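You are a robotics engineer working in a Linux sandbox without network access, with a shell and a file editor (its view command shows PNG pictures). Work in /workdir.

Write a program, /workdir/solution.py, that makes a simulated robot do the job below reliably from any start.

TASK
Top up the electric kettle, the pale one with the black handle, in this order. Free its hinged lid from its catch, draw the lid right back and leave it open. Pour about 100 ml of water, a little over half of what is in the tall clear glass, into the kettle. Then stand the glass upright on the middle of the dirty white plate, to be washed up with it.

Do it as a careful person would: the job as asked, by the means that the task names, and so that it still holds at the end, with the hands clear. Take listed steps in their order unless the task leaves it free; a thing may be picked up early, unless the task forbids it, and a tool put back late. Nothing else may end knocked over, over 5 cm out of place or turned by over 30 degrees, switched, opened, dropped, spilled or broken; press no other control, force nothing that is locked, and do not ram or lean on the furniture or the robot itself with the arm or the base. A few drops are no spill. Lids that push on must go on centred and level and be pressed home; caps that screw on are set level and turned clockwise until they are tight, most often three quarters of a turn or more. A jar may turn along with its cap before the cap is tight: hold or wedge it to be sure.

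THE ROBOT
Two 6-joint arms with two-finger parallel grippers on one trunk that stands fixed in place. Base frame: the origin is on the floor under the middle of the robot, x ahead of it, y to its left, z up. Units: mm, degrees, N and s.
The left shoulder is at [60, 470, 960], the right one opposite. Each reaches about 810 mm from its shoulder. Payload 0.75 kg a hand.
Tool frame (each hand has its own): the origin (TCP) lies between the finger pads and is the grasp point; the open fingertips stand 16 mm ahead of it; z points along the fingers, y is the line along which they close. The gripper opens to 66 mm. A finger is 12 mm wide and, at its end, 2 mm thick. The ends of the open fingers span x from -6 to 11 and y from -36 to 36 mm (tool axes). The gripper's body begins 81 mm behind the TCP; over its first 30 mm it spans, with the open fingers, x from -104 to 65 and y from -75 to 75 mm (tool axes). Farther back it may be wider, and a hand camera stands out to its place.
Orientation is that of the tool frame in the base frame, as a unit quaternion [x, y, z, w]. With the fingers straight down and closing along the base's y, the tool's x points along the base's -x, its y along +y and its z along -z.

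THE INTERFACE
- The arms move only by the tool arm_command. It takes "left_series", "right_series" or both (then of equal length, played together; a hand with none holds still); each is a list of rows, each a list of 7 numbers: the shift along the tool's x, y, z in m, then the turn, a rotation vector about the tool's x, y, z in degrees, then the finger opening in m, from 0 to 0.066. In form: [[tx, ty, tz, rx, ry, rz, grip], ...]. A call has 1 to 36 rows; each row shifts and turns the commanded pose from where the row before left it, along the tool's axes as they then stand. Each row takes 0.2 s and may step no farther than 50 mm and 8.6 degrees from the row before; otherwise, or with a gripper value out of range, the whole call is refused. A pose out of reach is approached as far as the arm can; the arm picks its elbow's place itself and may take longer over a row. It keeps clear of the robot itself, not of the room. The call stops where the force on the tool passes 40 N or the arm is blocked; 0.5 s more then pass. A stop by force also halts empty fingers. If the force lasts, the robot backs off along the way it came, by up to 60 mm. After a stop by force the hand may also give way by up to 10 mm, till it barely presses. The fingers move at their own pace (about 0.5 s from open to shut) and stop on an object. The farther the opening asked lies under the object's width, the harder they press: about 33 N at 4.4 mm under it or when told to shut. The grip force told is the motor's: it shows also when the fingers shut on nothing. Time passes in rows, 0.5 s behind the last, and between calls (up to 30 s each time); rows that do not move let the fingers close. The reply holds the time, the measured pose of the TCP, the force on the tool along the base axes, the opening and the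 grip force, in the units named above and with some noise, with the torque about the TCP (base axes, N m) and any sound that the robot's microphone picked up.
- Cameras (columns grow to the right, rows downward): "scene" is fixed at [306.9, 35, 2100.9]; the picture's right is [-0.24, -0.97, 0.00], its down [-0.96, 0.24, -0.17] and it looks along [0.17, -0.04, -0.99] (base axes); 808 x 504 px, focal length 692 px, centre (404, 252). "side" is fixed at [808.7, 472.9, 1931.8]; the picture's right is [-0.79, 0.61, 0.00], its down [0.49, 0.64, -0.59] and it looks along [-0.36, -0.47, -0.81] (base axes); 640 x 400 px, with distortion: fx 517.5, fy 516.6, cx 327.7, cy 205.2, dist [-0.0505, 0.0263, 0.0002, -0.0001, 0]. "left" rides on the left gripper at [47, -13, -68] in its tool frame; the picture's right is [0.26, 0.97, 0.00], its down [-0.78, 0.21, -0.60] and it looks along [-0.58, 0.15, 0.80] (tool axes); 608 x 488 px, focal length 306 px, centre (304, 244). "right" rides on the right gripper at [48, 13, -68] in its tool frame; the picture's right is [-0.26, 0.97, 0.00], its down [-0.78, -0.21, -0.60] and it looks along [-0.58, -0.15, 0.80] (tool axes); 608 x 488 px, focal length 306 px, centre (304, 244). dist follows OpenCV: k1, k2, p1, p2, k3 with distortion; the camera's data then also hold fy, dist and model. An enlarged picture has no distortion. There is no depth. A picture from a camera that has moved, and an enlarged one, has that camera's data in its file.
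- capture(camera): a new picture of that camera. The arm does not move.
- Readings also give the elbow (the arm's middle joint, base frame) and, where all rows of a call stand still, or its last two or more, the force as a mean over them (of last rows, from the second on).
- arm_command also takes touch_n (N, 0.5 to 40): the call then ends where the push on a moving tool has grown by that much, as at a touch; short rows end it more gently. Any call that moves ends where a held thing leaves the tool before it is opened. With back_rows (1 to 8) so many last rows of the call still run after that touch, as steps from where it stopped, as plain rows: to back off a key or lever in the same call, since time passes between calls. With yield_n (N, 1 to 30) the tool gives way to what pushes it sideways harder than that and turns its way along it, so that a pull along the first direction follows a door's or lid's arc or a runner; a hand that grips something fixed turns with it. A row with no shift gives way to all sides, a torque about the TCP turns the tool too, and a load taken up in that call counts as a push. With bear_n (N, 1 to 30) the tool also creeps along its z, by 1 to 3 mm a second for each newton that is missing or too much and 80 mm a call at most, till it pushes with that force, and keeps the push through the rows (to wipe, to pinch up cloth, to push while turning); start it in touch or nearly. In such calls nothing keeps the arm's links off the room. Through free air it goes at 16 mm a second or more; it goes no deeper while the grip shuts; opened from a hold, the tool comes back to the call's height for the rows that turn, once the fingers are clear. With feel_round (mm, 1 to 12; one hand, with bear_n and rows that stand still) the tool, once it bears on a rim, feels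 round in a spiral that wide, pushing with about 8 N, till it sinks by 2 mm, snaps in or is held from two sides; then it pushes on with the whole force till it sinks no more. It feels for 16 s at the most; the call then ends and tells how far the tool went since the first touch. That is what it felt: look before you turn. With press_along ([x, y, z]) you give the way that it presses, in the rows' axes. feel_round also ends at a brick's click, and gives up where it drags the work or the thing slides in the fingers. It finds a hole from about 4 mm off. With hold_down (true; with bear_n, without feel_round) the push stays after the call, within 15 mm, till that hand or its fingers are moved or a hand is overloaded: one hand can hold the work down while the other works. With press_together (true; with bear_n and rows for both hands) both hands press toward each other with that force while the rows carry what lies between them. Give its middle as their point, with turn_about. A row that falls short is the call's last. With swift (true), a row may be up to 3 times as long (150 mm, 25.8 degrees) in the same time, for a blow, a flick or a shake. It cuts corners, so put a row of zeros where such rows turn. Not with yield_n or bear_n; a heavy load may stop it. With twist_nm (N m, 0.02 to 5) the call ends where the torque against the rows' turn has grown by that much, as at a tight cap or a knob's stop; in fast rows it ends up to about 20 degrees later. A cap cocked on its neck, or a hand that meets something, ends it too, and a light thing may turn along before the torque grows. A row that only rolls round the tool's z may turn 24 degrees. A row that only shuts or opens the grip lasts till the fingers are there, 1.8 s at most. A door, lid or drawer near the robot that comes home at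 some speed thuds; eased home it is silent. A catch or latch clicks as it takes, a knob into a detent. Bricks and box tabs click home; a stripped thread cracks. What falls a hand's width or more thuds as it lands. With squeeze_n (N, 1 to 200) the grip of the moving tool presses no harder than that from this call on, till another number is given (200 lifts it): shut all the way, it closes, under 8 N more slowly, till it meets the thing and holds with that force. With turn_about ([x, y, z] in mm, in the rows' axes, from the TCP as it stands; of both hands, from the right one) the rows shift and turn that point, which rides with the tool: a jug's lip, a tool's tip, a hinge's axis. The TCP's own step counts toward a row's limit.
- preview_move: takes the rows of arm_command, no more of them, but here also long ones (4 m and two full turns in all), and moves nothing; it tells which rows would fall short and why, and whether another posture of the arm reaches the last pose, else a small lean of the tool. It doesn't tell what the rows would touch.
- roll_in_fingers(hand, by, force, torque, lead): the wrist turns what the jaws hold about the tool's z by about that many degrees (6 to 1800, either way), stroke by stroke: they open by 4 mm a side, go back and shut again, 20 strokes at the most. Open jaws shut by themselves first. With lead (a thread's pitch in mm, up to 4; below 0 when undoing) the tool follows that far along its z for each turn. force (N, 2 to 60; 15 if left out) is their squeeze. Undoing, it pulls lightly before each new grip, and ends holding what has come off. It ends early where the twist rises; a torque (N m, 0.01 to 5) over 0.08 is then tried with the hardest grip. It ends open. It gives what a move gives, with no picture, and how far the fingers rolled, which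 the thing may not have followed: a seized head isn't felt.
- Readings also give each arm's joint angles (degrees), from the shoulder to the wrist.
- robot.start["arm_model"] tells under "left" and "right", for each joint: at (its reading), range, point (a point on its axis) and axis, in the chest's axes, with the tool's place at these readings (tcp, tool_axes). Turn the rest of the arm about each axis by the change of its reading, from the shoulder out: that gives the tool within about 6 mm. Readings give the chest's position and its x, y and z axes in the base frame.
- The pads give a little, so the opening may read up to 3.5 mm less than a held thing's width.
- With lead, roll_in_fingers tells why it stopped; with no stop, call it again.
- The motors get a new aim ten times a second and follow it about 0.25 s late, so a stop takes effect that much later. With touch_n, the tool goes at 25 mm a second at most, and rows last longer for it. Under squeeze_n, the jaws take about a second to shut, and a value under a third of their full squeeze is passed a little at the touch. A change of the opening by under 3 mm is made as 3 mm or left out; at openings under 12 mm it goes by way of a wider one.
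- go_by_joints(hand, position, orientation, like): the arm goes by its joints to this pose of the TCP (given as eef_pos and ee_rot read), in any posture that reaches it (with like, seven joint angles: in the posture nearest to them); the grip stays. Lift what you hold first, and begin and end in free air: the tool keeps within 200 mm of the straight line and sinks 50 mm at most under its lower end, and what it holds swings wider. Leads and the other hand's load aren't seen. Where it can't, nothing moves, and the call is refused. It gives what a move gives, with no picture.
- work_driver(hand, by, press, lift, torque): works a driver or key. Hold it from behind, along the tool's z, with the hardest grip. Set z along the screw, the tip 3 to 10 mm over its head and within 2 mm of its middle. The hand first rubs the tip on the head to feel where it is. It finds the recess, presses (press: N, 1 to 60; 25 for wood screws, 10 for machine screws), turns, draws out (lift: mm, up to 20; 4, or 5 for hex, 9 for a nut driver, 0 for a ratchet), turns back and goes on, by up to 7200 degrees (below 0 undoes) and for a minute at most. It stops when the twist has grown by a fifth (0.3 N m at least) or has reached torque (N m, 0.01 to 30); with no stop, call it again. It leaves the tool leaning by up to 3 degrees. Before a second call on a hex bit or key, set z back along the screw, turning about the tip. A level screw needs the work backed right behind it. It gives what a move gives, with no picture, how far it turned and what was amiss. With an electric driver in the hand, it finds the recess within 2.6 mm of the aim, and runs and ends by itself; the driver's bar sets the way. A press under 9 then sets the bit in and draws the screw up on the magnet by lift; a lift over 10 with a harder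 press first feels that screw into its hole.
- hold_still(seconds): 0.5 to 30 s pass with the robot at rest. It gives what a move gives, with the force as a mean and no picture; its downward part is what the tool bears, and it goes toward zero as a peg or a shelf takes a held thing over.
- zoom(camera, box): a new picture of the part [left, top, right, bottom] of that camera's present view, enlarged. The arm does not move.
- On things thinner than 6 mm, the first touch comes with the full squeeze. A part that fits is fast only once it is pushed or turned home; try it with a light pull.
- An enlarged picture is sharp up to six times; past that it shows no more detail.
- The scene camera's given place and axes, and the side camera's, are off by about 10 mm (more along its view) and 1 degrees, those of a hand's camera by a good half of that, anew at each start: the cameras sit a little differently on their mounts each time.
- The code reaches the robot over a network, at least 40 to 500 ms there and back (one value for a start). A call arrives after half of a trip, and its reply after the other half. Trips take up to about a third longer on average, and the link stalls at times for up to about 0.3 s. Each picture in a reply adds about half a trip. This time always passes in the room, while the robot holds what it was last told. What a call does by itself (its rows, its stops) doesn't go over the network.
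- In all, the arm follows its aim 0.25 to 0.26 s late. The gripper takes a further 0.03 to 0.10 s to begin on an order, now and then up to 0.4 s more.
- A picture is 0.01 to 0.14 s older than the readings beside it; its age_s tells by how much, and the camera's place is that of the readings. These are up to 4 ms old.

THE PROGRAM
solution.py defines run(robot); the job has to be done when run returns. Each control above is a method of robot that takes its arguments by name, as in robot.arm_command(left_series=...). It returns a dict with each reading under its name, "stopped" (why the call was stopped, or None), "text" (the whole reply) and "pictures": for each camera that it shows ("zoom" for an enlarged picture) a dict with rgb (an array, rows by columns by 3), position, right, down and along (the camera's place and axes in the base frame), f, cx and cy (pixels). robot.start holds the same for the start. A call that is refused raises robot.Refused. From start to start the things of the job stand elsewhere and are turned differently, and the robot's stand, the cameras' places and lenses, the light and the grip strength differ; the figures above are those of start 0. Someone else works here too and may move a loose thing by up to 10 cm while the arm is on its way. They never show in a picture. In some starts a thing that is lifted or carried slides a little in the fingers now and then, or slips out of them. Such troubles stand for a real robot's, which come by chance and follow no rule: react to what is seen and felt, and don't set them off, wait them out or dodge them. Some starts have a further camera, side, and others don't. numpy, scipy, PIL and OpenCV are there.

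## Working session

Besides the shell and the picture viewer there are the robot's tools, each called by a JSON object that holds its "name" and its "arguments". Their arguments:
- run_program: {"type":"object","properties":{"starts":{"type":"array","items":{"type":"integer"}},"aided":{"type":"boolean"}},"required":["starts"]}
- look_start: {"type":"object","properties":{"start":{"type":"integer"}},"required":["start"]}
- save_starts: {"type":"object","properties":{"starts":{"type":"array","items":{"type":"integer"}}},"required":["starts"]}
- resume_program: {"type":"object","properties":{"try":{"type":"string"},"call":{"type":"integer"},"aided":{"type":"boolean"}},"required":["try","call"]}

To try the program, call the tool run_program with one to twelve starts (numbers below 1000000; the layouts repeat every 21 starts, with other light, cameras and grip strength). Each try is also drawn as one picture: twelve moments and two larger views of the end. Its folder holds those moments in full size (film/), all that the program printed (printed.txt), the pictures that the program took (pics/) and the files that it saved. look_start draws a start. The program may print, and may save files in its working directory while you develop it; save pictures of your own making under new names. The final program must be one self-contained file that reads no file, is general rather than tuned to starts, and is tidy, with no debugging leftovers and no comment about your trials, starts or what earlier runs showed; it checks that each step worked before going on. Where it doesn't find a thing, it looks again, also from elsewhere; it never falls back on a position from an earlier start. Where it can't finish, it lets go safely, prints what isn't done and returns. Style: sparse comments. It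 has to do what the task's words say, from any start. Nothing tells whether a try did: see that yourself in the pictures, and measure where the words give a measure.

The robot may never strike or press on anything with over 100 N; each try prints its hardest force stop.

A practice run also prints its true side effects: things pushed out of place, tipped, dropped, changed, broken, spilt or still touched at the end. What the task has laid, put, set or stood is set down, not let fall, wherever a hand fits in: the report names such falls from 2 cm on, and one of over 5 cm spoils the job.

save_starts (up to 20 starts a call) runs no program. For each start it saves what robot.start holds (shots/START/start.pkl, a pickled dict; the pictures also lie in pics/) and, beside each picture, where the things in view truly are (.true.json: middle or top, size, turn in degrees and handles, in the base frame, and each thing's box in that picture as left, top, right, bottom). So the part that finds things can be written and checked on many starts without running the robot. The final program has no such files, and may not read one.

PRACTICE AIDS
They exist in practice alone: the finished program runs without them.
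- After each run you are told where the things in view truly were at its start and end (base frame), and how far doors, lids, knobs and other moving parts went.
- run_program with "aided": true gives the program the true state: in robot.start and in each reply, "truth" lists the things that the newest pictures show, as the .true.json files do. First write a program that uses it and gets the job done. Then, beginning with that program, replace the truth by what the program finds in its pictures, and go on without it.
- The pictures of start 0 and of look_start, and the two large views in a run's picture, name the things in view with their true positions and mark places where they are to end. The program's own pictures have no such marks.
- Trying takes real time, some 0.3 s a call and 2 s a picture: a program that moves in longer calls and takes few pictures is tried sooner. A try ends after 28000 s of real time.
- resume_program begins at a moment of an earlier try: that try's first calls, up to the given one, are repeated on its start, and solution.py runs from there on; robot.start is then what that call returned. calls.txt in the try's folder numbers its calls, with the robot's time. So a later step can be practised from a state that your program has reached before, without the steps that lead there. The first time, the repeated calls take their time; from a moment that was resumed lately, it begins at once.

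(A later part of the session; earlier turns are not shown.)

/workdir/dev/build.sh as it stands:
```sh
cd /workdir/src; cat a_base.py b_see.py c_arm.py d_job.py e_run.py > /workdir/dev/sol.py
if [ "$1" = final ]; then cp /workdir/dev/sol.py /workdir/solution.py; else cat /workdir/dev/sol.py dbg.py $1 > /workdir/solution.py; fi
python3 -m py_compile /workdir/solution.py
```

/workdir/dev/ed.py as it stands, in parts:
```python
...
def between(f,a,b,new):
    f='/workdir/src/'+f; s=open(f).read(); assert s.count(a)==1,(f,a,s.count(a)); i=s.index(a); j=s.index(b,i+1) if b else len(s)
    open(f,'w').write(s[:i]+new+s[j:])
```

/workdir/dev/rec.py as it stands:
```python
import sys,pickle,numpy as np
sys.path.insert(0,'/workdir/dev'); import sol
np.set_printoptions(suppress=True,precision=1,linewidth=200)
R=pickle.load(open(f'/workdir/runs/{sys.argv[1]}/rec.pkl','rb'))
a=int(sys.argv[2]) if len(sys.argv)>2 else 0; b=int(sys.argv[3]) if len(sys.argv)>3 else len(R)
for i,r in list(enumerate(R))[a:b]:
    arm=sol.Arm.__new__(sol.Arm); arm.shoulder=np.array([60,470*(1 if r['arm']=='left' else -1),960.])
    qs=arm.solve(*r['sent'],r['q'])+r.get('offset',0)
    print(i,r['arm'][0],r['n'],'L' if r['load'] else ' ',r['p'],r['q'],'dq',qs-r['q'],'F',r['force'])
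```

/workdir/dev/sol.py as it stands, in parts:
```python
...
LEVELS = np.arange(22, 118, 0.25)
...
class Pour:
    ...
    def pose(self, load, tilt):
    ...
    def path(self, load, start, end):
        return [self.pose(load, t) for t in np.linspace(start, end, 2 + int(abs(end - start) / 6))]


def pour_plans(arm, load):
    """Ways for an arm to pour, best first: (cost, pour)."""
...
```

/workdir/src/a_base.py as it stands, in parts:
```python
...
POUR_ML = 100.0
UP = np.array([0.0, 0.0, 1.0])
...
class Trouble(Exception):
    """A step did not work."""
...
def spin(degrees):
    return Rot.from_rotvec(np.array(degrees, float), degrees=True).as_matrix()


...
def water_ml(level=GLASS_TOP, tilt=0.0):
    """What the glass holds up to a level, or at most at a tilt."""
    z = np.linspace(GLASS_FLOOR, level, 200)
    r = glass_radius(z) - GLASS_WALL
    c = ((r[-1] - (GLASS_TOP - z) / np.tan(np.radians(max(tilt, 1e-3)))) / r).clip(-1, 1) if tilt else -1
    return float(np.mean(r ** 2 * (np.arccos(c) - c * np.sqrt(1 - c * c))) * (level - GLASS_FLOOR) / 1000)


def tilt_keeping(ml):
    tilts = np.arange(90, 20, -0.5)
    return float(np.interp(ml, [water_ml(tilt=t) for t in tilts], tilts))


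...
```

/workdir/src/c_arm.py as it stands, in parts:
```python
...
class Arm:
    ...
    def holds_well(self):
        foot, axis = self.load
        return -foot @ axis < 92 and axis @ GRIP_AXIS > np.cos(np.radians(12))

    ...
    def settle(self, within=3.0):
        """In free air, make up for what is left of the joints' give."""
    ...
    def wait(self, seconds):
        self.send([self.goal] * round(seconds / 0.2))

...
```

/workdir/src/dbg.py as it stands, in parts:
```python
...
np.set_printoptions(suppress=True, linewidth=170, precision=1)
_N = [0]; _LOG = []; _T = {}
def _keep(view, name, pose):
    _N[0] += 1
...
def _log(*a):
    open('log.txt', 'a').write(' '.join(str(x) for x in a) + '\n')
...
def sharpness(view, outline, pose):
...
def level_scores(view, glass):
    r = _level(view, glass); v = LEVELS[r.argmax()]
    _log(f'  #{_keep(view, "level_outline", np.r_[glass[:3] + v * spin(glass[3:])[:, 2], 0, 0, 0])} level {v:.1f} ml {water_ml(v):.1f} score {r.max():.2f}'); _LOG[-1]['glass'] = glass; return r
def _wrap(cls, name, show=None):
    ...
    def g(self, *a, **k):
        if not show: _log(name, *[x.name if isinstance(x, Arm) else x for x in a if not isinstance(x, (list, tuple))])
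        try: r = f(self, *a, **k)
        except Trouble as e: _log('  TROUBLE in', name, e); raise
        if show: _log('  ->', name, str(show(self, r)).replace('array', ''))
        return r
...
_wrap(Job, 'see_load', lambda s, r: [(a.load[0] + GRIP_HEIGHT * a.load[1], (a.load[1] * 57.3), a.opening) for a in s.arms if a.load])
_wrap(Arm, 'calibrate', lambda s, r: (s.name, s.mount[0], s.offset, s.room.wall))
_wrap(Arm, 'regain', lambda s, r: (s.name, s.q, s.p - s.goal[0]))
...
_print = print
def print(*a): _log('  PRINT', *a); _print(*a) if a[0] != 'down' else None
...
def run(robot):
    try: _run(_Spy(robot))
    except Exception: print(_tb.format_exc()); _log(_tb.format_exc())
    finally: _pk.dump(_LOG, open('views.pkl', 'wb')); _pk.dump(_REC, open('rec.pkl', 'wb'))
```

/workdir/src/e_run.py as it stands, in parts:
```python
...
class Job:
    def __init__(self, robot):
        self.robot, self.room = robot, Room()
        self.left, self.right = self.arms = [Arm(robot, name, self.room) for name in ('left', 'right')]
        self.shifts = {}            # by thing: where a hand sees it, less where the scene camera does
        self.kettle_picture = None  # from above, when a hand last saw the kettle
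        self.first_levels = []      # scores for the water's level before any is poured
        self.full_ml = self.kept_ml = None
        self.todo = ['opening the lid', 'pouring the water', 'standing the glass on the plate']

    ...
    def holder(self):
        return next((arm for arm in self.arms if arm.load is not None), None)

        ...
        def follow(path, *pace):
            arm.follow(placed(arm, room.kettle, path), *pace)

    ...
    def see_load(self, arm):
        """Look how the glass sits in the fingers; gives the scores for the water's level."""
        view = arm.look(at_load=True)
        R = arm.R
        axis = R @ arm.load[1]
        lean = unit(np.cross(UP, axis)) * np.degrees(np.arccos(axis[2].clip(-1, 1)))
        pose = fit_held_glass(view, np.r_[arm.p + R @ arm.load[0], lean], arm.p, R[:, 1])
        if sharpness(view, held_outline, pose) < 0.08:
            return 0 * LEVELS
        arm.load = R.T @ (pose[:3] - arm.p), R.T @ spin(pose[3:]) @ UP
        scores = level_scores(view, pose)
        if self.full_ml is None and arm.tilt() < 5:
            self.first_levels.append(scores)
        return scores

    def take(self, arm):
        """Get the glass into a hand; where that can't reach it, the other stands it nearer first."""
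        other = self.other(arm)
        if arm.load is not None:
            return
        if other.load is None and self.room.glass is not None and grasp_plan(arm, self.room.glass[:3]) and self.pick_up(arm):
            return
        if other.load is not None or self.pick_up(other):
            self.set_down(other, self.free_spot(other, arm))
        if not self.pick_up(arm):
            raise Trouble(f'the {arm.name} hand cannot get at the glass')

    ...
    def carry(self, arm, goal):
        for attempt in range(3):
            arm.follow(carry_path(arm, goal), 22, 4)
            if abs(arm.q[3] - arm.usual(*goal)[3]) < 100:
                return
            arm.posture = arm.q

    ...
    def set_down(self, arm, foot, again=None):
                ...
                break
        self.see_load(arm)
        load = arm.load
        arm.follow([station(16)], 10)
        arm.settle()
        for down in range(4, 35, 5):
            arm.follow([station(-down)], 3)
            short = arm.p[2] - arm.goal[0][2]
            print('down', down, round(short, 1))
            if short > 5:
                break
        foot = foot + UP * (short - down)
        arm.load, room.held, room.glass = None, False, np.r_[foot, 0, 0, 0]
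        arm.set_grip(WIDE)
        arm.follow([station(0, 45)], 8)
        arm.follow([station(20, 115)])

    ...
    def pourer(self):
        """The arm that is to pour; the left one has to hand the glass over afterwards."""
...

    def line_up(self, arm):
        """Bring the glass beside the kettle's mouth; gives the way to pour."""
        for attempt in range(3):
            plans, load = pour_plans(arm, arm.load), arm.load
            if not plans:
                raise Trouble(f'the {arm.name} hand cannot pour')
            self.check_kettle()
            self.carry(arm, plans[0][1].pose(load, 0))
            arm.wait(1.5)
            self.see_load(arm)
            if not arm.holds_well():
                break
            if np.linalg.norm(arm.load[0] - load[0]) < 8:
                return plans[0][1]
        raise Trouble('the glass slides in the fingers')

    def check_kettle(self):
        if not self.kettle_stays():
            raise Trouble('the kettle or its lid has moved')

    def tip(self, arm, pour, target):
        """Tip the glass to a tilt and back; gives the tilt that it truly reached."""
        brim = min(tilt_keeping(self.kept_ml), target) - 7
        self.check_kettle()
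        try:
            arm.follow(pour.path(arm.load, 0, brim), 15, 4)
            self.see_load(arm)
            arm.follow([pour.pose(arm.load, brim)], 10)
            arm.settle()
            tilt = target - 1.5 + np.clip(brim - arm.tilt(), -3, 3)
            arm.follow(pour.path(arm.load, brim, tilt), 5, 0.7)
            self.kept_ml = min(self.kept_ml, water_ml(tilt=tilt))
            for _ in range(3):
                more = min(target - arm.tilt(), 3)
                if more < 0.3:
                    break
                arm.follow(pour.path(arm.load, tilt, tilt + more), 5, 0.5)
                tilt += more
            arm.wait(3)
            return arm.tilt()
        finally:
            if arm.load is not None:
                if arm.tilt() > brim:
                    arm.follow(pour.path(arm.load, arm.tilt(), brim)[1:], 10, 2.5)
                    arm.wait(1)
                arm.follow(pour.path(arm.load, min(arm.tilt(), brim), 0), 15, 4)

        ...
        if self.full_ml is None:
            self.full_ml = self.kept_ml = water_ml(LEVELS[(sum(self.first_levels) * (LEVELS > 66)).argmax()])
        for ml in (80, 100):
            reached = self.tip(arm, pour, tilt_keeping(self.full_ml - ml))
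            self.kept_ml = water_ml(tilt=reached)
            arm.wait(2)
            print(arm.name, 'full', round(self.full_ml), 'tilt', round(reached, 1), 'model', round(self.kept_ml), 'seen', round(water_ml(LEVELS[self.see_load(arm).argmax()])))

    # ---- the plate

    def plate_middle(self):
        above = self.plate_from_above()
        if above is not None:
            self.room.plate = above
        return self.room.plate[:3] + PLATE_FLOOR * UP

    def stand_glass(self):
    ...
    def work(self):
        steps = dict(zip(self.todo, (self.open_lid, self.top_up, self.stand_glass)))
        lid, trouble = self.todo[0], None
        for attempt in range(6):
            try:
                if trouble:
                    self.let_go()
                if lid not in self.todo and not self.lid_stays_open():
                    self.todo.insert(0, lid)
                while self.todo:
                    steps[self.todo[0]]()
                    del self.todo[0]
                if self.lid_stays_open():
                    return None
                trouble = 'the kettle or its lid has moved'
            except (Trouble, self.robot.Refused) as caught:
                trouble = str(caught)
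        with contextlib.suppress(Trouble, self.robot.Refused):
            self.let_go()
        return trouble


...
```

View /workdir/pics/z.png

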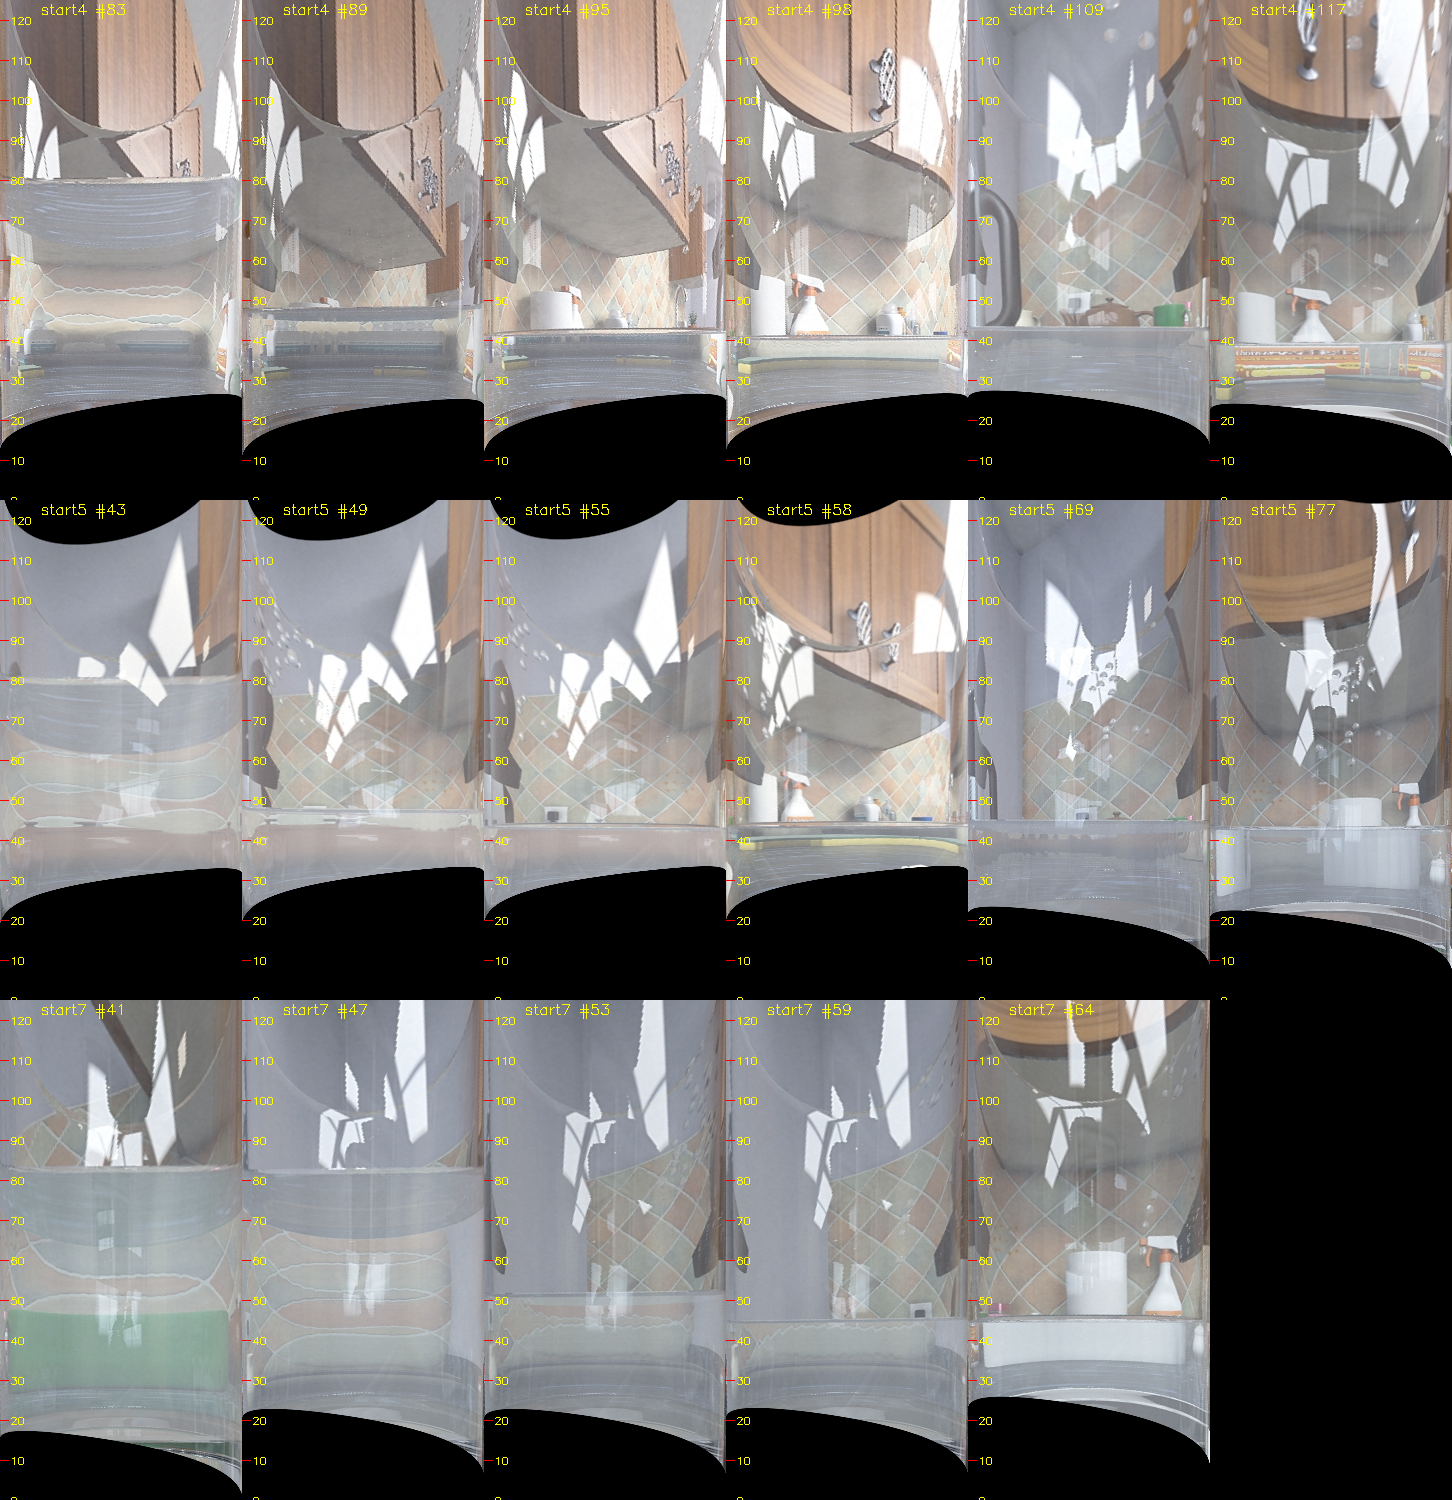

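```bash
cd /workdir; python3 - <<'E'
import sys; sys.path.insert(0,'/workdir/dev'); from ed import *
sub('e_run.py',"""        self.first_levels = []      # scores for the water's level before any is poured
        self.full_ml = self.kept_ml = None
""","""        self.levels = []            # scores for the water's level, from each look since the glass was last tipped
        self.full_ml = None
        self.tipped = 0.0           # the farthest tilt so far
""")
sub('e_run.py','''"""Look how the glass sits in the fingers; gives the scores for the water's level."""''','''"""Look how the glass sits in the fingers, and at the water in it."""''')
between('e_run.py',"        if sharpness(view, held_outline, pose) < 0.08:","    def take(self","""        if sharpness(view, held_outline, pose) > 0.08:
            arm.load = R.T @ (pose[:3] - arm.p), R.T @ spin(pose[3:]) @ UP
            if arm.tilt() < 5:
                self.levels.append(level_scores(view, pose))

""")
between('e_run.py',"    def tip(self, arm","    # ---- the plate",'''    def water_seen(self, expected, doubt):
        """The ml in the glass by its level, within some doubt of what is expected."""
        ml = np.array([water_ml(level) for level in LEVELS])
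        score = sum(self.levels) / max(len(self.levels), 1)
        return ml[np.argmax(score - 0.1 * ((ml - expected) / doubt) ** 4)]

    def tip(self, arm, pour, target):
        """Tip the glass to a tilt, let the water run, and turn it upright again."""
        brim = min(max(tilt_keeping(self.full_ml), self.tipped), target) - 7
        self.check_kettle()
        try:
            arm.follow(pour.path(arm.load, 0, brim), 15, 4)
            self.see_load(arm)
            arm.follow([pour.pose(arm.load, brim)], 10)
            arm.settle()
            tilt = target - 1.5 + np.clip(brim - arm.tilt(), -3, 3)
            arm.follow(pour.path(arm.load, brim, tilt), 5, 0.7)
            for _ in range(3):
                more = min(target - arm.tilt(), 3)
                if more < 0.3:
                    break
                arm.follow(pour.path(arm.load, tilt, tilt + more), 5, 0.5)
                tilt += more
            arm.wait(4)
        finally:
            if arm.load is not None:
                self.tipped, self.levels = max(self.tipped, arm.tilt()), []
                if arm.tilt() > brim:
                    arm.follow(pour.path(arm.load, arm.tilt(), brim)[1:], 10, 2.5)
                    arm.wait(1)
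                arm.follow(pour.path(arm.load, min(arm.tilt(), brim), 0), 15, 4)

    def top_up(self):
        """Tip the glass as far as its shape says, a little short; then make up what its level shows missing."""
        arm = self.holder() or self.pourer()
        self.take(arm)
        pour = self.line_up(arm)
        self.full_ml = self.full_ml or self.water_seen(POUR_ML / 0.55, 40)
        for attempt in range(4):
            by_tilt = min(self.full_ml, water_ml(tilt=self.tipped))
            missing = POUR_ML - self.full_ml + self.water_seen(by_tilt + 3, 16)
            keep = max(by_tilt - missing + (3 if missing > 50 else -2), self.full_ml - POUR_ML - 16)
            if missing < 6 or keep > by_tilt - 3 or attempt == 3:
                break
            self.tip(arm, pour, tilt_keeping(keep))
            pour = self.line_up(arm, pour)
        if abs(missing) > 20:
            raise Trouble(f'{POUR_ML - missing:.0f} ml were poured')

''')
between('e_run.py',"    def line_up(self","    def check_kettle",'''    def line_up(self, arm, pour=None):
        """Hold the glass upright beside the kettle's mouth, unless a pour has left it there; gives the way to pour."""
        for attempt in range(3):
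            load = arm.load
            if pour is None:
                plans = pour_plans(arm, load)
                if not plans:
                    raise Trouble(f'the {arm.name} hand cannot pour')
                pour = plans[0][1]
                self.check_kettle()
                self.carry(arm, pour.pose(load, 0))
            arm.wait(2)
            self.see_load(arm)
            if not arm.holds_well():
                break
            if np.linalg.norm(arm.load[0] - load[0]) < 8:
                return pour
            pour = None
        raise Trouble('the glass slides in the fingers')

''')
sub('e_run.py',"""            except (Trouble, self.robot.Refused) as caught:
                trouble = str(caught)
        with contextlib.suppress(Trouble, self.robot.Refused):""","""            except Exception as caught:
                trouble = str(caught) or type(caught).__name__
        with contextlib.suppress(Exception):""")
sub('e_run.py',"            print('down', down, round(short, 1))\n","")
sub('dbg.py',"        except Trouble as e: _log('  TROUBLE in', name, e); raise\n","        except Trouble as e: _log('  TROUBLE in', name, e); _SUM.append(f'TROUBLE {e}'[:110]) if not getattr(e, 'told', 0) else 0; e.told = 1; raise\n        except Exception as e: _log(_tb.format_exc()); _SUM.append('EXC ' + repr(e)); raise\n        if name in _COUNT: _SUM.append(name + ':' + ''.join(x.name[0] for x in a if isinstance(x, Arm)) + ('' if r is None or r is True else '!'))\n")
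sub('dbg.py',"_N = [0]; _LOG = []; _T = {}\n","_N = [0]; _LOG = []; _T = {}; _SUM = []; _COUNT = ('swing_lid', 'grasp', 'set_down', 'tip')\n")
sub('dbg.py',"_wrap(Arm, 'calibrate'","""_wrap(Job, 'water_seen', lambda s, r: (_SUM.append(f'{r:.0f}ml' + (f'(t{s.tipped:.1f} m{water_ml(tilt=s.tipped):.0f})' if s.tipped else '')), round(r, 1), s.tipped))
_wrap(Arm, 'calibrate'""")
sub('dbg.py',"    finally: _pk.dump(_LOG","    finally: _print(*_SUM); _pk.dump(_LOG")
E
sh dev/build.sh; python3 -c "
import sys; sys.path.insert(0,'dev'); from sol import *
print(water_ml(tilt=0), water_ml(tilt=30), tilt_keeping(170))"
```

```text
350.02701442497016 304.56292906275496 67.24365960857881
```

```bash
cd /workdir; python3 - <<'E'
import sys; sys.path.insert(0,'/workdir/dev'); from ed import *
sub('e_run.py',"            raise Trouble(f'{POUR_ML - missing:.0f} ml were poured')\n","            print(f'Not done: the right amount of water ({POUR_ML - missing:.0f} ml were poured).')\n")
E
sh dev/build.sh
```

```text
(no output)
```

{"name": "run_program", "arguments": {"starts": [48,55,56,44,52,42], "aided": true}}

```text
start 48: the program ran to its end; ended at 527 s after 236 calls; force stops 0; side effects: none; picture: runs/022_start48/film.png
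truly, at the start (base frame, mm): kettle lid middle [569.0, 190.0, 1109.0], turned to -0.0 degrees (shut 0.0, open 82.0); tall glass middle [557.0, -41.0, 985.0], turned 82.0 degrees; electric kettle middle [563.0, 218.0, 1008.0], turned 102.0 degrees; plate top [530.0, -270.0, 916.0], turned -90.0 degrees; dinner plate middle [530.0, -270.0, 922.0], turned -90.0 degrees; dish brush middle [660.0, -455.0, 930.0], turned -82.0 degrees
truly, at the end (base frame, mm): kettle lid middle [557.0, 239.0, 1166.0], turned to 81.8 degrees (shut 0.0, open 82.0); tall glass middle [527.0, -268.0, 991.0], turned 39.0 degrees; electric kettle middle [561.0, 218.0, 1008.0], turned 101.0 degrees; plate top [530.0, -270.0, 916.0], turned -90.0 degrees
truly, parts that move: kettle lid turns from 0 (shut) to 82 (open) degrees: -0 at the start, -0 to 82 on the way, 81.8 at the end; cutlery drawer slides from 0 (shut) to 420 (open) mm: 0 at the start, 0 to 0 on the way, 0 at the end; kettle switch turns from 0 (shut) to 14 (open) degrees: -0 at the start, -0 to -0 on the way, 0 at the end
TROUBLE the lid could not be opened TROUBLE the lid could not be opened TROUBLE the lid could not be opened TROUBLE the lid could not be opened TROUBLE the lid could not be opened swing_lid:l grasp:l 164ml 164ml tip:l 77ml(t78.6 m66) tip:l 59ml(t80.6 m49) set_down:l grasp:r set_down:r

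start 55: the program ran to its end; ended at 452 s after 225 calls; force stops 0; side effects: none; picture: runs/022_start55/film.png
truly, at the start (base frame, mm): kettle lid middle [557.0, 201.0, 1109.0], turned to -0.0 degrees (shut 0.0, open 82.0); tall glass middle [578.0, 3.0, 985.0], turned 148.0 degrees; electric kettle middle [531.0, 212.0, 1008.0], turned 159.0 degrees; plate top [530.0, -270.0, 916.0], turned -90.0 degrees; kettle switch middle [544.0, 310.0, 932.0], turned to -0.0 degrees (shut 0.0, open 14.0); dinner plate middle [530.0, -270.0, 922.0], turned -90.0 degrees; dish brush middle [660.0, -455.0, 930.0], turned -82.0 degrees
truly, at the end (base frame, mm): kettle lid middle [503.0, 227.0, 1166.0], turned to 81.8 degrees (shut 0.0, open 82.0); tall glass middle [531.0, -271.0, 991.0], turned 88.0 degrees; electric kettle middle [523.0, 219.0, 1008.0], turned 158.0 degrees; plate top [530.0, -270.0, 916.0], turned -90.0 degrees; kettle switch middle [537.0, 317.0, 932.0], turned to 0.0 degrees (shut 0.0, open 14.0)
truly, parts that move: kettle lid turns from 0 (shut) to 82 (open) degrees: -0 at the start, -0 to 82 on the way, 81.8 at the end; kettle switch turns from 0 (shut) to 14 (open) degrees: -0 at the start, -0 to -0 on the way, 0 at the end
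TROUBLE the left arm was stopped: stopped in row 23 (left hand): the arm was blocked (upper arm on something o TROUBLE the left arm was stopped: stopped in row 7 (left hand): the arm was blocked (upper arm on something ou TROUBLE the left arm was stopped: stopped in row 6 (left hand): the arm was blocked (upper arm on something ou TROUBLE the left arm was stopped: stopped in row 6 (left hand): the arm was blocked (upper arm on something ou swing_lid:l grasp:l 173ml 173ml tip:l 76ml(t77.6 m75) set_down:l grasp:r set_down:r

start 56: the program ran to its end; ended at 645 s after 318 calls; force stops 0; side effects: none; picture: runs/022_start56/film.png
truly, at the start (base frame, mm): kettle lid middle [565.0, 278.0, 1109.0], turned to -0.0 degrees (shut 0.0, open 82.0); tall glass middle [645.0, -33.0, 985.0], turned 136.0 degrees; electric kettle middle [537.0, 285.0, 1008.0], turned 168.0 degrees; plate top [530.0, -270.0, 916.0], turned -90.0 degrees; kettle switch middle [534.0, 384.0, 932.0], turned to -0.0 degrees (shut 0.0, open 14.0); dinner plate middle [530.0, -270.0, 922.0], turned -90.0 degrees; dish brush middle [660.0, -455.0, 930.0], turned -82.0 degrees
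truly, at the end (base frame, mm): kettle lid middle [514.0, 290.0, 1166.0], turned to 81.8 degrees (shut 0.0, open 82.0); tall glass middle [530.0, -267.0, 991.0], turned 116.0 degrees; electric kettle middle [536.0, 286.0, 1008.0], turned 169.0 degrees; plate top [530.0, -270.0, 916.0], turned -90.0 degrees; kettle switch middle [530.0, 385.0, 932.0], turned to 0.0 degrees (shut 0.0, open 14.0)
truly, parts that move: kettle lid turns from 0 (shut) to 82 (open) degrees: -0 at the start, -0 to 82 on the way, 81.8 at the end; kettle switch turns from 0 (shut) to 14 (open) degrees: -0 at the start, -0 to -0 on the way, 0 at the end; dial turns from 0 (shut) to 355 (open) degrees: 0 at the start, 0 to 0 on the way, 0 at the end
swing_lid:l set_down:r grasp:r! grasp:r set_down:r grasp:l TROUBLE the left hand cannot pour set_down:l grasp:l TROUBLE the left hand cannot pour set_down:l grasp:l 170ml 170ml tip:l 78ml(t77.9 m72) tip:l 68ml(t79.2 m61) set_down:l grasp:r set_down:r

start 44: the program ran to its end; ended at 215 s after 123 calls; force stops 0; side effects: none; picture: runs/022_start44/film.png
truly, at the start (base frame, mm): kettle lid middle [524.0, 277.0, 1109.0], turned to -0.0 degrees (shut 0.0, open 82.0); tall glass middle [577.0, -19.0, 985.0], turned 53.0 degrees; electric kettle middle [501.0, 260.0, 1008.0], turned -141.0 degrees; plate top [530.0, -270.0, 916.0], turned -90.0 degrees; kettle switch middle [422.0, 321.0, 932.0], turned to -0.0 degrees (shut 0.0, open 14.0); dinner plate middle [530.0, -270.0, 922.0], turned -90.0 degrees; dish brush middle [660.0, -455.0, 930.0], turned -82.0 degrees
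truly, at the end (base frame, mm): kettle lid middle [524.0, 277.0, 1109.0], turned to -0.0 degrees (shut 0.0, open 82.0); tall glass middle [577.0, -19.0, 985.0], turned 53.0 degrees; electric kettle middle [501.0, 260.0, 1008.0], turned -141.0 degrees; plate top [530.0, -270.0, 916.0], turned -90.0 degrees
truly, parts that move: kettle lid turns from 0 (shut) to 82 (open) degrees: -0 at the start, -0 to -0 on the way, -0 at the end; kettle switch turns from 0 (shut) to 14 (open) degrees: -0 at the start, -0 to -0 on the way, -0 at the end
Not done: opening the lid, pouring the water, standing the glass on the plate (the left wrist has turned over).
TROUBLE the left wrist has turned over TROUBLE the left wrist has turned over TROUBLE the left wrist has turned over TROUBLE the left wrist has turned over TROUBLE the left wrist has turned over TROUBLE the left wrist has turned over TROUBLE the left wrist has turned over

start 52: the program ran to its end; ended at 454 s after 221 calls; force stops 0; side effects: none; picture: runs/022_start52/film.png
truly, at the start (base frame, mm): kettle lid middle [366.0, 103.0, 1109.0], turned to -0.0 degrees (shut 0.0, open 82.0); tall glass middle [409.0, -119.0, 985.0], turned -71.0 degrees; electric kettle middle [338.0, 103.0, 1008.0], turned -178.0 degrees; plate top [430.0, -370.0, 916.0], turned -90.0 degrees; dinner plate middle [430.0, -370.0, 922.0], turned -90.0 degrees; dial middle [570.0, 570.0, 958.0], turned to 0.0 degrees (shut 0.0, open 355.0); kettle switch middle [310.0, 199.0, 932.0], turned to -0.0 degrees (shut 0.0, open 14.0); dish brush middle [560.0, -555.0, 930.0], turned -82.0 degrees; kitchen timer middle [570.0, 570.0, 927.0], turned -65.0 degrees; fork middle [625.0, -555.0, 921.0], turned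 -87.0 degrees; cutlery drawer middle [489.0, -468.0, 774.0], slid to 0.0 (shut 0.0, open 420.0)
truly, at the end (base frame, mm): kettle lid middle [313.0, 106.0, 1166.0], turned to 81.8 degrees (shut 0.0, open 82.0); tall glass middle [429.0, -372.0, 991.0], turned -118.0 degrees; electric kettle middle [335.0, 108.0, 1008.0], turned -177.0 degrees; plate top [430.0, -370.0, 916.0], turned -90.0 degrees; dinner plate middle [430.0, -370.0, 922.0], turned -90.0 degrees; kettle switch middle [306.0, 203.0, 932.0], turned to 0.0 degrees (shut 0.0, open 14.0); dial middle [570.0, 570.0, 958.0], turned to 0.0 degrees (shut 0.0, open 355.0); dish brush middle [560.0, -555.0, 930.0], turned -82.0 degrees; kitchen timer middle [570.0, 570.0, 927.0], turned -65.0 degrees
truly, parts that move: kettle lid turns from 0 (shut) to 82 (open) degrees: -0 at the start, -0 to 82 on the way, 81.8 at the end; dial turns from 0 (shut) to 355 (open) degrees: 0 at the start, 0 to 0 on the way, 0 at the end; kettle switch turns from 0 (shut) to 14 (open) degrees: -0 at the start, -0 to -0 on the way, 0 at the end; cutlery drawer slides from 0 (shut) to 420 (open) mm: 0 at the start, 0 to 0 on the way, 0 at the end
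swing_lid:l grasp:r set_down:r grasp:l 168ml 168ml tip:l 81ml(t78.0 m71) tip:l 66ml(t79.8 m56) set_down:l grasp:r set_down:r

start 42: the program ran to its end; ended at 507 s after 250 calls; force stops 4, the hardest at 40 N; side effects: glass is still touched; picture: runs/022_start42/film.png
truly, at the start (base frame, mm): kettle lid middle [582.0, 210.0, 1109.0], turned to -0.0 degrees (shut 0.0, open 82.0); tall glass middle [626.0, -21.0, 985.0], turned -46.0 degrees; electric kettle middle [588.0, 182.0, 1008.0], turned -76.0 degrees; plate top [558.0, -247.0, 916.0], turned -84.0 degrees; dinner plate middle [558.0, -247.0, 922.0], turned -84.0 degrees
truly, at the end (base frame, mm): kettle lid middle [592.0, 192.0, 1166.0], turned to 81.8 degrees (shut 0.0, open 82.0); tall glass middle [587.0, 39.0, 996.0], turned -31.0 degrees; electric kettle middle [586.0, 213.0, 1008.0], turned -75.0 degrees; plate top [558.0, -247.0, 916.0], turned -84.0 degrees; kettle switch middle [499.0, 165.0, 932.0], turned to 0.0 degrees (shut 0.0, open 14.0); dinner plate middle [558.0, -247.0, 922.0], turned -84.0 degrees; teaspoon middle [880.0, 130.0, 917.0], turned 5.0 degrees; mug middle [970.0, 40.0, 957.0], turned -115.0 degrees
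truly, parts that move: kettle lid turns from 0 (shut) to 82 (open) degrees: -0 at the start, -0 to 82 on the way, 81.8 at the end; kettle switch turns from 0 (shut) to 14 (open) degrees: -0 at the start, -0 to -0 on the way, 0 at the end
Not done: pouring the water, standing the glass on the plate (the left arm was stopped: stopped in row 7 (left hand): the force on the tool passed its limit at 40 N (the readings are from after the stop); the commanded pose is now the measured one).
swing_lid:l grasp:r TROUBLE there is no free place for the glass set_down:r grasp:r TROUBLE there is no free place for the glass set_down:r TROUBLE the right wrist has turned over TROUBLE the right arm was stopped: stopped in row 4 (right hand): the force on the tool passed its limit at 40 grasp:r set_down:r grasp:l TROUBLE the left arm was stopped: stopped in row 2 (left hand): the force on the tool passed its limit at 40 N TROUBLE the left arm was stopped: stopped in row 7 (left hand): the force on the tool passed its limit at 40 N TROUBLE the left arm was stopped: stopped in row 5 (left hand): the force on the tool passed its limit at 40 N
```

```bash
cd /workdir; grep -v " look \|set_grip" runs/022_start44/log.txt | sed -n '18,60p' | cut -c1-200; python3 dev/rec.py 022_start44 | sed -n '20,45p'
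```

```text
  -> travel ('left', ([ 15.8, -77.6, 116.6,  -5.3,  45.7,  11. ]), ([-123.5,   16.3,   81.8]))
  -> regain ('right', ([  0. , -18.5,  87.6,  -0.4, 111. ,  -0.2]), ([ 0.5, -0.4,  0.1]))
  -> travel ('right', ([  1.5, -56.1, 116.2,  -2.1,  52.3,   1.7]), ([-1. ,  0.2, -2.2]))
  -> travel ('right', ([ -0.8, -56.2, 116.4,   1.3,  52.1,  -1.2]), ([-0.9,  0.5, -2.4]))
  -> travel ('right', ([ -0.8, -56.2, 116.4,   1.3,  52.1,  -1.2]), ([-0.8,  0.5, -2.5]))
  tiles (array([3.7, 1. , 0.1]), 1099)
  offsets [-0.   0.3  1.9  0.7  2.2 -0.   0. ] resid [ 0. -0. -0.]
  -> travel ('right', ([  0.4, -51.8, 131. ,  85.7,  35.7,  16.8]), ([ 0.3,  0.9, -1.7]))
  tiles (array([-0.1, -0.8, -0. ]), 1098)
  offsets [-0.5 -0.2  2.3  1.2  1.8 -0.1  0. ] resid [ 0.  -0.  -0.1 -0.   0.   0.1]
  -> travel ('right', ([  0.3, -51.9, 131.1, -86. ,  36.2, -16.8]), ([ 0.8,  1. , -1.5]))
  tiles (array([ 0.1,  0.2, -0.5]), 1098)
  offsets [-0.7 -0.2  2.5  1.4  1.6 -0.1 -0.1] resid [ 0.1  0.1 -0.1 -0.1 -0.  -0.   0.  -0.1  0.1]
  -> travel ('right', ([  0.2, -29.9,  74.2,  -0.4,  87.7,  -0.1]), ([ 1.6, -0.7, -1.4]))
  tiles (array([ 0. , -0.1, -0. ]), 1098)
  offsets [-0.7 -0.2  2.4  1.4  1.6 -0.1 -0.1] resid [ 0.1  0.1 -0.  -0.1 -0.  -0.   0.  -0.1  0.1 -0.   0.   0. ]
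  -> calibrate ('right', ([ 52.9,  14.5, -75.6]), ([-0.7,  0. , -0.2,  2.4,  1.4,  1.6]), np.float64(1098.0958124549115))
  -> travel ('right', ([  0.6, -55.6, 115.7,  -0.8,  52.5,   0.4]), ([ 0.4,  0.7, -1. ]))
  find_body [512.2 286.1 913.8   0.    0.    0.    0. ] 0.91
  -> kettle_from_above [512.6 284.7 910.    0.    0.  218.9   0. ]
see_plate
  #13 find_plate [ 520.2 -261.9  910.     0.     0.     0. ] 1.11
  -> plate_from_above [ 520.2 -261.9  910.     0.     0.     0. ]
  -> travel ('right', ([ 24.7, -17.4,  93. ,  -0.4,  80.1,   0.5]), ([-0.6,  1.3,  3.3]))
  #15 find_plate [ 523.6 -267.4  916.6    0.     0.     0. ] 1.12
  #16 plate_outline [ 523.6 -267.4  916.6    0.     0.     0. ] sharp 0.52 err [-6.4  2.6  6.6]
see_glass right
  -> travel ('right', ([47.9,  9.3, 77.1, -0.3, 53. ,  0.1]), ([-0.3, -0.6,  1.2]))
  #18 glass_outline [570.7 -16.6 913.    0.    0.    0. ] sharp 0.32 err [-6.3  2.4  3. ] tilt 0
see_kettle left True
  -> travel ('left', ([ 15.8, -77.6, 116.6,  -5.3,  45.7,  11. ]), ([-123.5,   16.3,   81.8]))
  -> travel ('right', ([  0.6, -55.7, 116. ,  -0.9,  52.2,   0.8]), ([ 0.8,  0.4, -2.7]))
  find_body [512.3 286.1 913.4   0.    0.    0.    0. ] 0.91
  -> kettle_from_above [516.  279.2 916.6   0.    0.  218.9   0. ]
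  TROUBLE in travel the left wrist has turned over
  TROUBLE in see_kettle the left wrist has turned over
  TROUBLE in open_lid the left wrist has turned over
let_go
  TROUBLE in travel the left wrist has turned over
  TROUBLE in let_go the left wrist has turned over
let_go
  TROUBLE in travel the left wrist has turned over
  TROUBLE in let_go the left wrist has turned over
19 r 18   [ 315.7 -351.8 1270.3] [  0.4 -51.8 131.   85.7  35.7  16.8] dq [-0.3  0.1  0.2  0.3  0.3  0.2] F [-2.3, 4.1, 5.1]
20 r 1   [ 315.8 -351.8 1270.1] [  0.4 -51.8 131.1  85.9  35.8  16.7] dq [-0.3  0.1  0.1  0.1  0.2  0.3] F [-1.7, 5.4, 3.6]
21 r 38   [ 316.2 -586.3 1270.5] [  0.3 -51.9 131.1 -86.   36.2 -16.8] dq [-0.2  0.2  0.  -0.  -0.2 -0.2] F [-1.9, -4.8, 5.3]
22 r 1   [ 316.3 -586.2 1270.3] [  0.3 -51.9 131.1 -86.1  36.2 -16.8] dq [-0.2  0.2  0.   0.1 -0.2 -0.2] F [-2.1, -4.6, 4.6]
23 r 19   [ 320.6 -470.7 1330.4] [  0.2 -29.9  74.2  -0.4  87.7  -0.1] dq [-0.1  0.2 -0.9  0.4  0.3  0.1] F [-4.8, -2.5, -14.6]
24 r 1   [ 320.5 -470.5 1330.7] [  0.2 -29.9  74.2  -0.4  87.7  -0.1] dq [-0.1  0.2 -0.9  0.4  0.3  0.1] F [-4.0, -3.9, -13.8]
25 r 10   [ 290.4 -469.3 1251.5] [  0.6 -55.6 115.7  -0.8  52.5   0.4] dq [-0.6 -1.   0.4  0.8 -0.5 -0.4] F [3.0, 2.3, 9.2]
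26 r 9   [ 369.1 -328.7 1156.8] [ 24.7 -17.4  93.   -0.4  80.1   0.5] dq [-0.3 -0.1 -0.2  0.4 -0.2 -0.5] F [-7.6, -4.3, -10.9]
27 r 1   [ 369.2 -328.4 1156.9] [ 24.8 -17.4  92.9  -0.4  80.1   0.5] dq [-0.4 -0.1 -0.1  0.4 -0.2 -0.5] F [-7.5, -5.0, -9.5]
28 r 12   [ 419.8  -71.8 1114.3] [47.9  9.3 77.1 -0.3 53.   0.1] dq [ 0.1 -0.7 -0.2  0.3 -0.7 -0.1] F [-9.7, -11.7, -4.5]
29 r 1   [ 419.8  -71.5 1114.6] [48.   9.3 77.  -0.3 53.   0.1] dq [ 0.  -0.7 -0.1  0.3 -0.7 -0.1] F [-8.9, -11.2, -5.0]
30 r 19   [ 290.8 -469.6 1249.9] [  0.6 -55.7 116.   -0.9  52.2   0.8] dq [-0.7 -0.9  0.1  0.9 -0.2 -0.8] F [2.9, 0.7, 9.1]
31 l 8   [ 283.5  404.9 1299.6] [119.7 -67.  102.5 -99.8 124.8  50. ] dq [-142.1   40.1   -0.8  -80.2 -188.4 -230. ] F [-0.4, 4.3, -6.1]
32 l 38   [ 264.   414.  1490.8] [ 119.9  -67.6  102.4 -129.2   73.7  170.5] dq [-142.3   40.7   -0.7  -50.8 -137.3 -350.5] F [-1.9, 0.7, -2.0]
33 l 38   [ 251.3  263.5 1369. ] [ 119.4  -67.8  102.4 -156.9  124.2  156.2] dq [-141.8   40.9   -0.7  -23.1 -187.8 -336.2] F [-3.0, 2.1, -3.8]
34 l 38   [ 244.1  254.7 1371.6] [ 119.5  -67.9  102.2 -160.9  124.1  152.1] dq [-141.9   41.    -0.5  -19.1 -187.7 -332.1] F [-4.0, 1.4, -6.9]
35 l 3   [ 242.6  252.5 1370.7] [ 120.   -67.9  102.1 -162.5  124.6  150.8] dq [-142.4   41.    -0.4  -17.5 -187.  -330.8] F [-3.3, -0.3, -4.4]
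36 r 3   [ 289.7 -469.6 1248.6] [  0.8 -56.  116.4  -1.1  52.1   0.9] dq [-0.9 -0.6 -0.3  1.1 -0.1 -0.9] F [2.7, -0.6, 2.7]
37 l 38   [ 237.9  244.  1374.9] [ 119.   -67.3  100.4 -163.9  124.1  148.5] dq [-118.9   10.7   15.7  -16.1 -177.3 -328.5] F [2.1, -0.5, -16.4]
38 l 38   [ 218.9  230.  1377.9] [ 117.9  -67.1  100.3 -170.2  124.2  142.3] dq [-117.8   10.5   15.8   -9.8 -177.4 -322.3] F [2.9, 0.6, -6.9]
39 l 38   [ 196.5  217.6 1384. ] [ 112.8  -67.   100.3 -170.5  122.7  157.8] dq [-112.7   10.4   15.8   -9.5 -175.9 -337.8] F [1.0, -2.0, -0.5]
40 l 38   [ 186.4  213.3 1383.1] [ 110.3  -66.9  100.4 -170.1  123.   157.3] dq [-110.2   10.3   15.7   -9.9 -176.2 -337.3] F [-0.3, -2.0, -2.0]
41 l 3   [ 183.   211.8 1381.6] [ 109.6  -66.9  100.4 -170.   123.4  157.5] dq [-109.5   10.3   15.7  -10.  -175.4 -337.5] F [-2.8, -3.7, -2.6]
42 r 3   [ 289.5 -469.6 1249. ] [  0.8 -56.1 116.4  -1.2  52.1   0.9] dq [-0.9 -0.5 -0.3  1.2 -0.1 -0.9] F [2.1, -0.7, 0.2]
43 l 38   [ 164.6  204.2 1380.8] [ 105.6  -66.8  100.3 -169.9  123.7  155.4] dq [-105.5   10.2   15.8  -10.1 -176.9 -335.4] F [2.2, 1.3, -7.2]
44 l 37   [ 155.3  200.8 1378.4] [ 104.4  -66.8  100.3 -171.1  124.6  153.9] dq [-104.3   10.2   15.8   -8.9 -177.8 -333.9] F [-2.2, -2.9, -0.4]
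```

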